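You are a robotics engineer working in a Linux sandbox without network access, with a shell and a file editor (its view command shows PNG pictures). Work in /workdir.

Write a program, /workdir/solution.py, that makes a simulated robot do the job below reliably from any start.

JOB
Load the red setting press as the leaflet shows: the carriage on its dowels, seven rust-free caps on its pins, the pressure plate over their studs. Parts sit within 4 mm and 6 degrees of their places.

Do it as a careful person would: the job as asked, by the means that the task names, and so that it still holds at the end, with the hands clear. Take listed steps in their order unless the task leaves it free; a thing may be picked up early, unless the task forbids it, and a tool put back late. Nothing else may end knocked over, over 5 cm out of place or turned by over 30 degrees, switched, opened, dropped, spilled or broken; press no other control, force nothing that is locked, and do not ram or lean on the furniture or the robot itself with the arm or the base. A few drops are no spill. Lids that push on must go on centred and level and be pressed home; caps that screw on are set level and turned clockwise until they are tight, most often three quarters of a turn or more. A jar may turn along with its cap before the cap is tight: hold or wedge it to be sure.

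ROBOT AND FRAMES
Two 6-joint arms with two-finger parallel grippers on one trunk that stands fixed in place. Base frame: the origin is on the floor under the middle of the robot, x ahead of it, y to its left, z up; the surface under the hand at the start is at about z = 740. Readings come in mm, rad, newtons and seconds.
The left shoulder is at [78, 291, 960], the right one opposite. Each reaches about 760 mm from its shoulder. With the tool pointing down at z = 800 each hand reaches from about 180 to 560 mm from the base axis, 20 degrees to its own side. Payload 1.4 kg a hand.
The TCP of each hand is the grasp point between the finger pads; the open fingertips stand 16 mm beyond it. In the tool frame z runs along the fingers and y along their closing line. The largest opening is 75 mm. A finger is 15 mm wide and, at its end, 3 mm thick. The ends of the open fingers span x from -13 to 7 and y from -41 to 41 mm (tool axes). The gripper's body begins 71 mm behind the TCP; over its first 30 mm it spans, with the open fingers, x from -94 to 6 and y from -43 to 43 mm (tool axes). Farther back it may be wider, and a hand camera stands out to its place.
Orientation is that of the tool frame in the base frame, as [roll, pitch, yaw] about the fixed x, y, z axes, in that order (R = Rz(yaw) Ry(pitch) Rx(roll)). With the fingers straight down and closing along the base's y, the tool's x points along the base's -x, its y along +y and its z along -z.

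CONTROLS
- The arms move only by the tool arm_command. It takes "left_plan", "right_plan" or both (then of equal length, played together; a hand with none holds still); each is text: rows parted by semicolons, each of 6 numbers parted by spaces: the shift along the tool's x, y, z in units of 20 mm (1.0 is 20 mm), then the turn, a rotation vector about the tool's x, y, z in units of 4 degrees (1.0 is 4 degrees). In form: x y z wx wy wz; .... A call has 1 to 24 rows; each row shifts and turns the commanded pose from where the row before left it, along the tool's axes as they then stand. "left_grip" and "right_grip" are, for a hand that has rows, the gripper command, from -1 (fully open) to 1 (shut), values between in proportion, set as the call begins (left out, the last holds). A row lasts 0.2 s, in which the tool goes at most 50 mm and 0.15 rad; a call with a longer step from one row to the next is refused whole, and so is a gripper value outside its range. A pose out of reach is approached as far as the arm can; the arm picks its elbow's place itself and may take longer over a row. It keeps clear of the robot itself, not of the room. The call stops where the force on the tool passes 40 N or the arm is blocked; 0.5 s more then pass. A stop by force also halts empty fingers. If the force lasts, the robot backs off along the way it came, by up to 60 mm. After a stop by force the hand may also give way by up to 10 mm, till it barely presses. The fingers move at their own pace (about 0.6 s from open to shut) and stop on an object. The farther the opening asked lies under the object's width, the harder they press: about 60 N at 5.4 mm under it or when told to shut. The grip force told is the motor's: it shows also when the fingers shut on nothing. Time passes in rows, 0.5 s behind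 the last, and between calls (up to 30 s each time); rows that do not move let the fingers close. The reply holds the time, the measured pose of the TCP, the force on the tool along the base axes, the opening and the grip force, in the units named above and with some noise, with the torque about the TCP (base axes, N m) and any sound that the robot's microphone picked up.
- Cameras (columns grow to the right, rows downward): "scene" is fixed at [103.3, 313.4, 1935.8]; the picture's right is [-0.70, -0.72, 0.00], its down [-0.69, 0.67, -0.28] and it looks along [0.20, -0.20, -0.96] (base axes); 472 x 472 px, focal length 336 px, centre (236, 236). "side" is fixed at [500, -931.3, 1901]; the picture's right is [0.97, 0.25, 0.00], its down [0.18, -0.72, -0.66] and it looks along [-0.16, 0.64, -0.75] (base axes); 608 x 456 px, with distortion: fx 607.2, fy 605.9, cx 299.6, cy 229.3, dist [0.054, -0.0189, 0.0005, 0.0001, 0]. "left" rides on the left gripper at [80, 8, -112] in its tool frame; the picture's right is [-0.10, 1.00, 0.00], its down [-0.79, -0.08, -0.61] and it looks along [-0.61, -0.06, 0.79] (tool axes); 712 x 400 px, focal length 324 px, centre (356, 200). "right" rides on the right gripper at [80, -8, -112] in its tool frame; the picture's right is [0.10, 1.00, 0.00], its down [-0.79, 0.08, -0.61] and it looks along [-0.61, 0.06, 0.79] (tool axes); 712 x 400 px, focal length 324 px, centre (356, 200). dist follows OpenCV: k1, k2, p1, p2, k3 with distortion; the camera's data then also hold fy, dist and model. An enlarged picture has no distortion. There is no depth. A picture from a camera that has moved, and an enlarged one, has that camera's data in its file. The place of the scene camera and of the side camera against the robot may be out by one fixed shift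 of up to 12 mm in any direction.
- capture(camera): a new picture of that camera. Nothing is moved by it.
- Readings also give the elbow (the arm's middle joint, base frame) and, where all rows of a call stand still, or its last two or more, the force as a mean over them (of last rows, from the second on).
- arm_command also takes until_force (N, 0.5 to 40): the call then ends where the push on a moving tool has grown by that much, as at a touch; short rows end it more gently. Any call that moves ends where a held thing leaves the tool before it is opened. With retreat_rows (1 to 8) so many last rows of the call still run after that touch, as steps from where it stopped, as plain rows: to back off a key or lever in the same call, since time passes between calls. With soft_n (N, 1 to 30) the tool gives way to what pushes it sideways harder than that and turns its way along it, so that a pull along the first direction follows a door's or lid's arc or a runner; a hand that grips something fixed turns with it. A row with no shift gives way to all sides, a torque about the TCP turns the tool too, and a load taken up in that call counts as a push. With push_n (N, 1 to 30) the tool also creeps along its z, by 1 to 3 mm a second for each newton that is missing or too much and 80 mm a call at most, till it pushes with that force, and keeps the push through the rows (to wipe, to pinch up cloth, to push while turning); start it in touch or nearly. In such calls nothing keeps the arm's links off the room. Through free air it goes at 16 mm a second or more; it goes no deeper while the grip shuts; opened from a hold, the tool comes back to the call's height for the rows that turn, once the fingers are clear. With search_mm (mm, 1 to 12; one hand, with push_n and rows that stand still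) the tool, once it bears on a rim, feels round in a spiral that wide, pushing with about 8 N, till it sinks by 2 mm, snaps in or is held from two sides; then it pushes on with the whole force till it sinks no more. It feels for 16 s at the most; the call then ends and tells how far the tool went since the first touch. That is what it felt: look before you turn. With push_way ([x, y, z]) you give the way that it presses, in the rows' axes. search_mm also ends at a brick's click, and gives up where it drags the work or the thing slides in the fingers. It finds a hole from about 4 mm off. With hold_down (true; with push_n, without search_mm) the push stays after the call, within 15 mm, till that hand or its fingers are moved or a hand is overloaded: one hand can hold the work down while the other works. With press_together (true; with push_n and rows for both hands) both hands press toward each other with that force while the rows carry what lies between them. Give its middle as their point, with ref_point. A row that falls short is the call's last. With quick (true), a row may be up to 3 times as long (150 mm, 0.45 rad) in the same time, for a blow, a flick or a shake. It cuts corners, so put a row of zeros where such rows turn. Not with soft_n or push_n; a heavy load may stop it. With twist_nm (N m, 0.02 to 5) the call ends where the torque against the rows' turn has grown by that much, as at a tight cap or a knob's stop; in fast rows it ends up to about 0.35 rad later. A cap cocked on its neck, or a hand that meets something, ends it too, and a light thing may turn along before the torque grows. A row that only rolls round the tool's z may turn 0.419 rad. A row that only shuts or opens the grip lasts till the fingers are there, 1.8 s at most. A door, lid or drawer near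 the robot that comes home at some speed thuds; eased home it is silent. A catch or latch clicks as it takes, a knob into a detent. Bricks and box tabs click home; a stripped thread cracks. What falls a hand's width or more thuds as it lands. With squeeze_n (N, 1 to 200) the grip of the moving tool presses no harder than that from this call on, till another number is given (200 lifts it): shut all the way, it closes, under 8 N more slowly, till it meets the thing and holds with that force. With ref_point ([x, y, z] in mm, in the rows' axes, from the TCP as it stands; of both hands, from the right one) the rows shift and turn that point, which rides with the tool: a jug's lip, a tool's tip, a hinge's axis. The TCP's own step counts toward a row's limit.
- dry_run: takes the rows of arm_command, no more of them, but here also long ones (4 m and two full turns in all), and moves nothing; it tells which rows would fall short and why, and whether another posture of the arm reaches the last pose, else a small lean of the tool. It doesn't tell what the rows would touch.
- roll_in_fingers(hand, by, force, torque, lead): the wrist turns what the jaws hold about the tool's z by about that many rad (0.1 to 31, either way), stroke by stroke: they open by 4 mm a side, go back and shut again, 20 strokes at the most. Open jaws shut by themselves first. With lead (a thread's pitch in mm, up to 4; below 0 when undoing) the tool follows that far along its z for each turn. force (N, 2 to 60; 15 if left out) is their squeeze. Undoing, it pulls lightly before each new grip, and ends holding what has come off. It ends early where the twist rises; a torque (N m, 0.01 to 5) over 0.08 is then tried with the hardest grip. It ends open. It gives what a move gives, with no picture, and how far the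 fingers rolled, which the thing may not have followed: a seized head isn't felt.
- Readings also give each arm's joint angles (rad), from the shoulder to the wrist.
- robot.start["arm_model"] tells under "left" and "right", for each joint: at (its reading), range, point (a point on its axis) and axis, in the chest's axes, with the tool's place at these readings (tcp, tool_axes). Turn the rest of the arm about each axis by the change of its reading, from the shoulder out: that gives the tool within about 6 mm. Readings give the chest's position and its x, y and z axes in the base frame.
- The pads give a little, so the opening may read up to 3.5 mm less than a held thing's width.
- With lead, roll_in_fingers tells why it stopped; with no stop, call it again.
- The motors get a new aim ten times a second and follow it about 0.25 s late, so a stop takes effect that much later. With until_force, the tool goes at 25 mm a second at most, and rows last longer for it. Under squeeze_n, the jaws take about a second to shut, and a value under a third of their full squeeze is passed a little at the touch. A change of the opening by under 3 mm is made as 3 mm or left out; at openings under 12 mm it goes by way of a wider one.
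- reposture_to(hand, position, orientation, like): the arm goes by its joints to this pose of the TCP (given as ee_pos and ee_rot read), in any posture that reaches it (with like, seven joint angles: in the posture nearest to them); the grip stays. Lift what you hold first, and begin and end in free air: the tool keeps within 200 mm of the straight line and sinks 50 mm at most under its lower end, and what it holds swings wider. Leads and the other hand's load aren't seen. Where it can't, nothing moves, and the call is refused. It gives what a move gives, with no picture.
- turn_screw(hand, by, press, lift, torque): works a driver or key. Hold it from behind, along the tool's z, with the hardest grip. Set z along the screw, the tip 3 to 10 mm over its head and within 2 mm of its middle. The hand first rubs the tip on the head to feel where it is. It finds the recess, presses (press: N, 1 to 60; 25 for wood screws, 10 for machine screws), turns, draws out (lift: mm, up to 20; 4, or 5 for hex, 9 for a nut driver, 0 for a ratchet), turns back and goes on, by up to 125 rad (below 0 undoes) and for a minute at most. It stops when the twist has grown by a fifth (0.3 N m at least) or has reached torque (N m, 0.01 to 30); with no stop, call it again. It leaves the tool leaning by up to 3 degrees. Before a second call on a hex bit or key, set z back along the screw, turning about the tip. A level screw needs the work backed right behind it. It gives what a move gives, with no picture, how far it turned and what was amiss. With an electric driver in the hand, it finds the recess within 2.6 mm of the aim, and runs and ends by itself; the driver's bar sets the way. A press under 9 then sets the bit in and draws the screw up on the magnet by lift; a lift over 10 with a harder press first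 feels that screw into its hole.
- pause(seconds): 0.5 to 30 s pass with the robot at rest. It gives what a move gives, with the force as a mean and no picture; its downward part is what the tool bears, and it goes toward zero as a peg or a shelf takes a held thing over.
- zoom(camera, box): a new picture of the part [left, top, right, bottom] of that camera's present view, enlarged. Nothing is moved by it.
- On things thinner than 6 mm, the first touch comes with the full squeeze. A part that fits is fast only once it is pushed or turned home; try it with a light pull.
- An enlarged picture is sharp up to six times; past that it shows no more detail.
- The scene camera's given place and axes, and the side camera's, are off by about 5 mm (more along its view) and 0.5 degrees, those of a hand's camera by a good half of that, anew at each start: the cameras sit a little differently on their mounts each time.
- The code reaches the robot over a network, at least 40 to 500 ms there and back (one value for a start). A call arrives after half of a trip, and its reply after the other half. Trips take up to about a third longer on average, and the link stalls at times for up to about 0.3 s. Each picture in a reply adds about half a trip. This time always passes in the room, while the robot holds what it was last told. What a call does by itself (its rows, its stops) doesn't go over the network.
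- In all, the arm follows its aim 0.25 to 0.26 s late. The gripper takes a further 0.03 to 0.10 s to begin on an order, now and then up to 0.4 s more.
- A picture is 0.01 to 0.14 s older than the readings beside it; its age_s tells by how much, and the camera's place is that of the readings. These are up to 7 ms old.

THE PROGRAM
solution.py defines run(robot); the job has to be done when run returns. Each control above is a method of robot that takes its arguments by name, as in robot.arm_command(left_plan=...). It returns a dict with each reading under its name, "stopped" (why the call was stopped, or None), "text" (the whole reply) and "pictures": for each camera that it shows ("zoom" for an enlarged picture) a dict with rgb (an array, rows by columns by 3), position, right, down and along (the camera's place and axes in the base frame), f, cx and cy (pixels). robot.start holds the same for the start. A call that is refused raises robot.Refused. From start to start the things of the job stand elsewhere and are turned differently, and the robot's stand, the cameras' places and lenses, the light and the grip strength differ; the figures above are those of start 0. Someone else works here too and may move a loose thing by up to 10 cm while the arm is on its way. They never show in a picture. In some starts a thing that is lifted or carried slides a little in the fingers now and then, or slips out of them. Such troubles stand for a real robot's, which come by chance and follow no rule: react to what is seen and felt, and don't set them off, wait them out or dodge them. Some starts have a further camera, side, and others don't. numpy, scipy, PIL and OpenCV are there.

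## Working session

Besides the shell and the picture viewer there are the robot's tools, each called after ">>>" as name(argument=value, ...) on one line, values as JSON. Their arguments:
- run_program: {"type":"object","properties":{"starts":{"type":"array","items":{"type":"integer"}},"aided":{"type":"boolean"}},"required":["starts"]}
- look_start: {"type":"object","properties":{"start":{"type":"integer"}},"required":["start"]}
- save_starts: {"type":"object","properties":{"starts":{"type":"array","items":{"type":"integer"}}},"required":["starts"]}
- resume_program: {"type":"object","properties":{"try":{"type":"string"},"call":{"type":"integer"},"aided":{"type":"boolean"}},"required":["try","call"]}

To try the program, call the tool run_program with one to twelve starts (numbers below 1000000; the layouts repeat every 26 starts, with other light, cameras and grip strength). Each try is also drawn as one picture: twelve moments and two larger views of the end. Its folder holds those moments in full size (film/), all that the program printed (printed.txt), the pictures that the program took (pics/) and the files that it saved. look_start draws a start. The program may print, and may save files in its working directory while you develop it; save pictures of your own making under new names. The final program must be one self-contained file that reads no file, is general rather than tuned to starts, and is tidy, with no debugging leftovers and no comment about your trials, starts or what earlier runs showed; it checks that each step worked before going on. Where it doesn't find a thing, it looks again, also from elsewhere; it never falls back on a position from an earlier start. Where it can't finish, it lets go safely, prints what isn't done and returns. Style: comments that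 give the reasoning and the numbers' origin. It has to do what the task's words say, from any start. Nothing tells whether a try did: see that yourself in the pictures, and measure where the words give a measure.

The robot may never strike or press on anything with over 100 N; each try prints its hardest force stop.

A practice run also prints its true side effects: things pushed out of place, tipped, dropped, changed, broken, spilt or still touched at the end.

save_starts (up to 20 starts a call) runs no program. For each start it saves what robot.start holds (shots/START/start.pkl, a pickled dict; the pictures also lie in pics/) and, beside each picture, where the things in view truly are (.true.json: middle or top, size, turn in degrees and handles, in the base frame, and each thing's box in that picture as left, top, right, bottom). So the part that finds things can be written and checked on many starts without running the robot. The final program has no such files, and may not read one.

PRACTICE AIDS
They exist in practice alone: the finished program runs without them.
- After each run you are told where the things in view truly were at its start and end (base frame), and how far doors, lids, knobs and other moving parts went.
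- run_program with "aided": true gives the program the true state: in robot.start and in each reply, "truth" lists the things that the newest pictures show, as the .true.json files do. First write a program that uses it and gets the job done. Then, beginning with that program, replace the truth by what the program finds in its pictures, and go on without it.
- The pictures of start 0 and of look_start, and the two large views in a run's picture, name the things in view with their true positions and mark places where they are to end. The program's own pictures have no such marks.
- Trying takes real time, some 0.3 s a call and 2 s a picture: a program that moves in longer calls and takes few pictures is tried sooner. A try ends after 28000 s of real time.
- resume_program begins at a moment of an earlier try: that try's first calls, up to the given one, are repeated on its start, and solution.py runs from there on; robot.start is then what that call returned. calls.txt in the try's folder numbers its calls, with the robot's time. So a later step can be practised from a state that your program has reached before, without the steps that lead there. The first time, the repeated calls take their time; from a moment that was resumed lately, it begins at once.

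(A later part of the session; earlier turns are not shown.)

View /tmp/a.png

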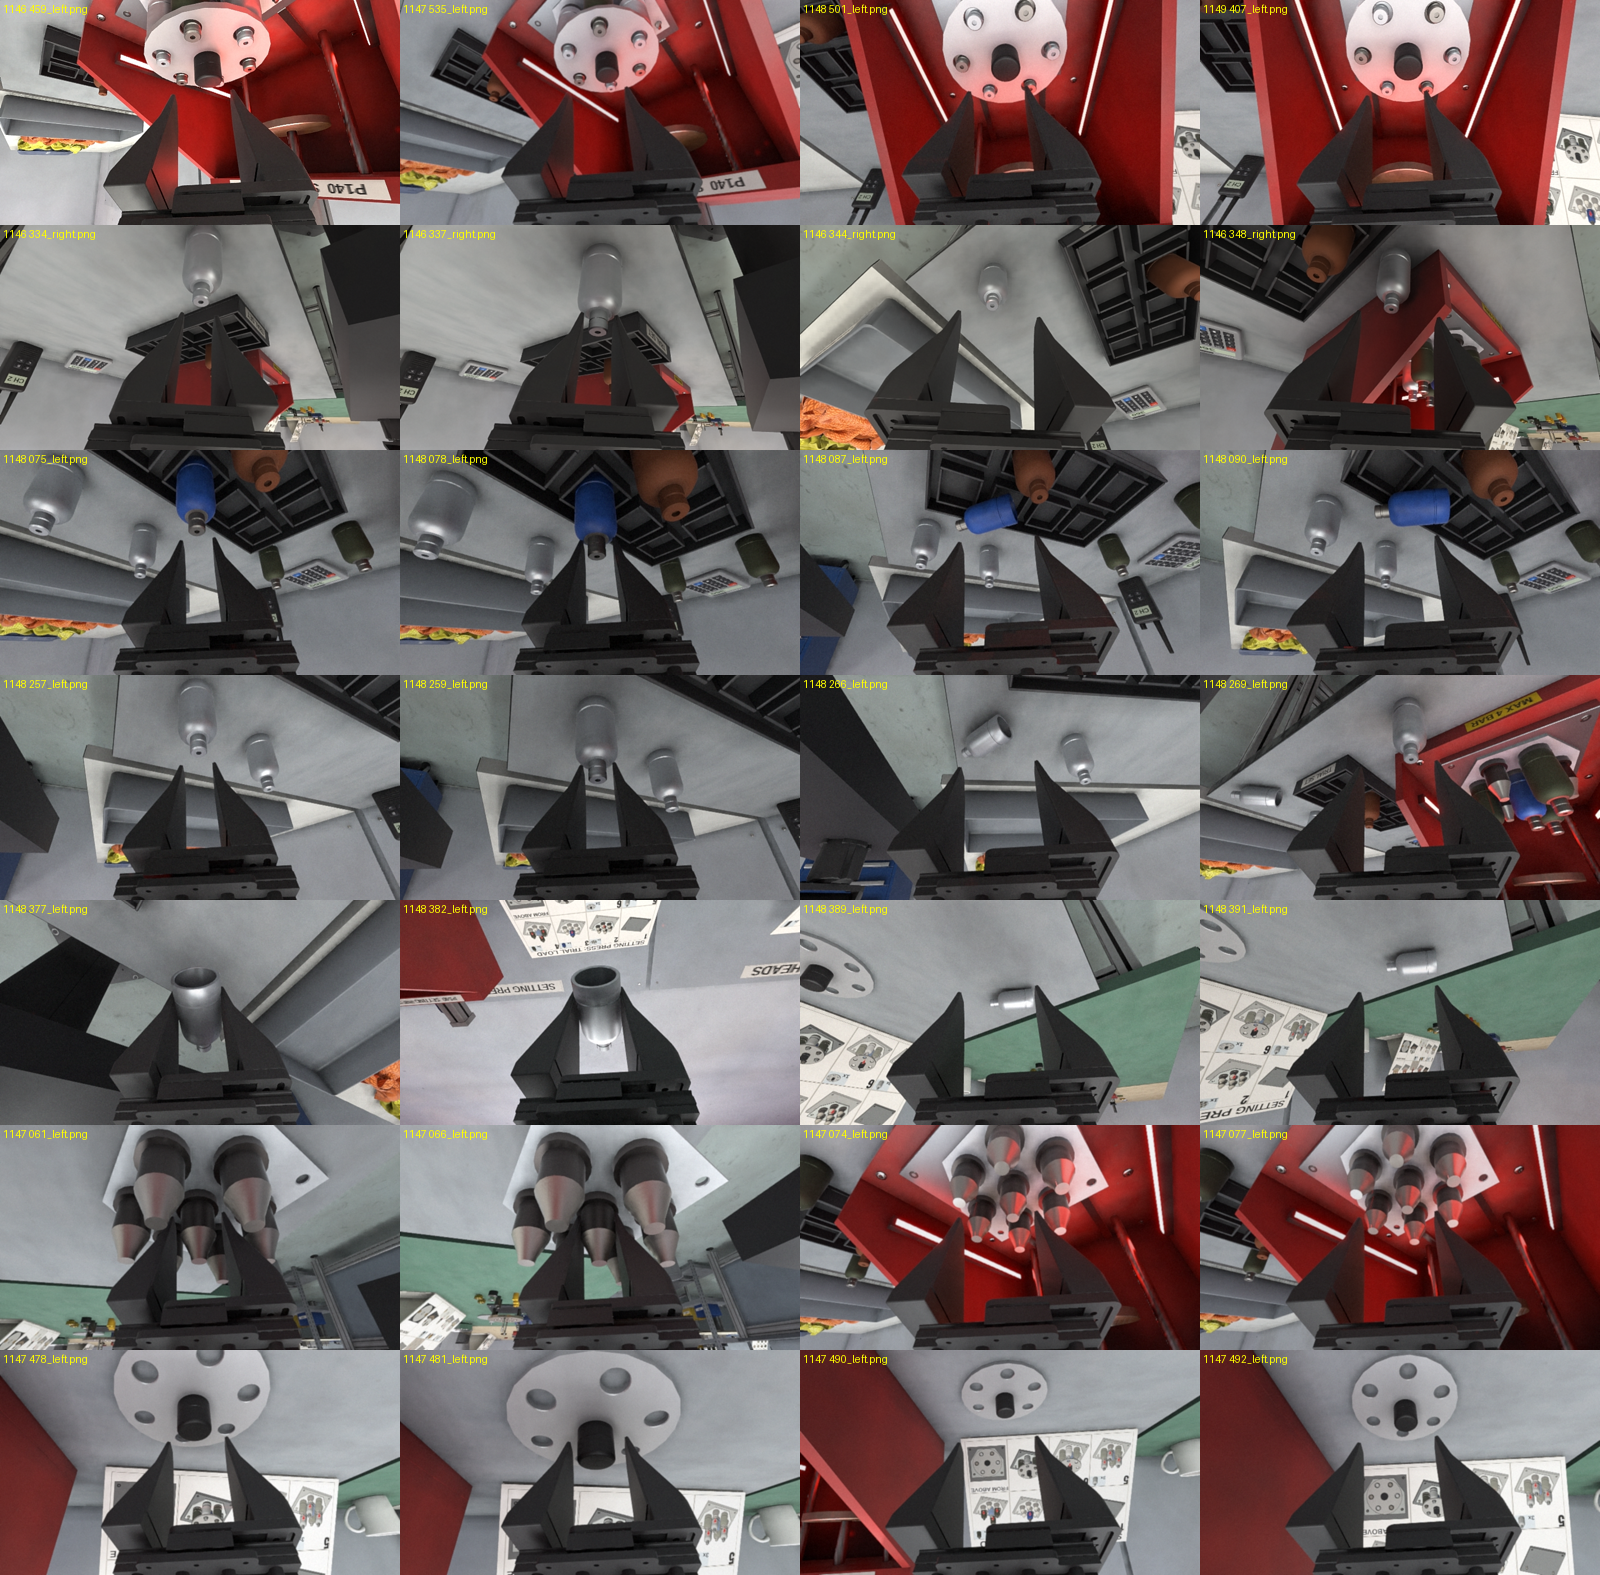

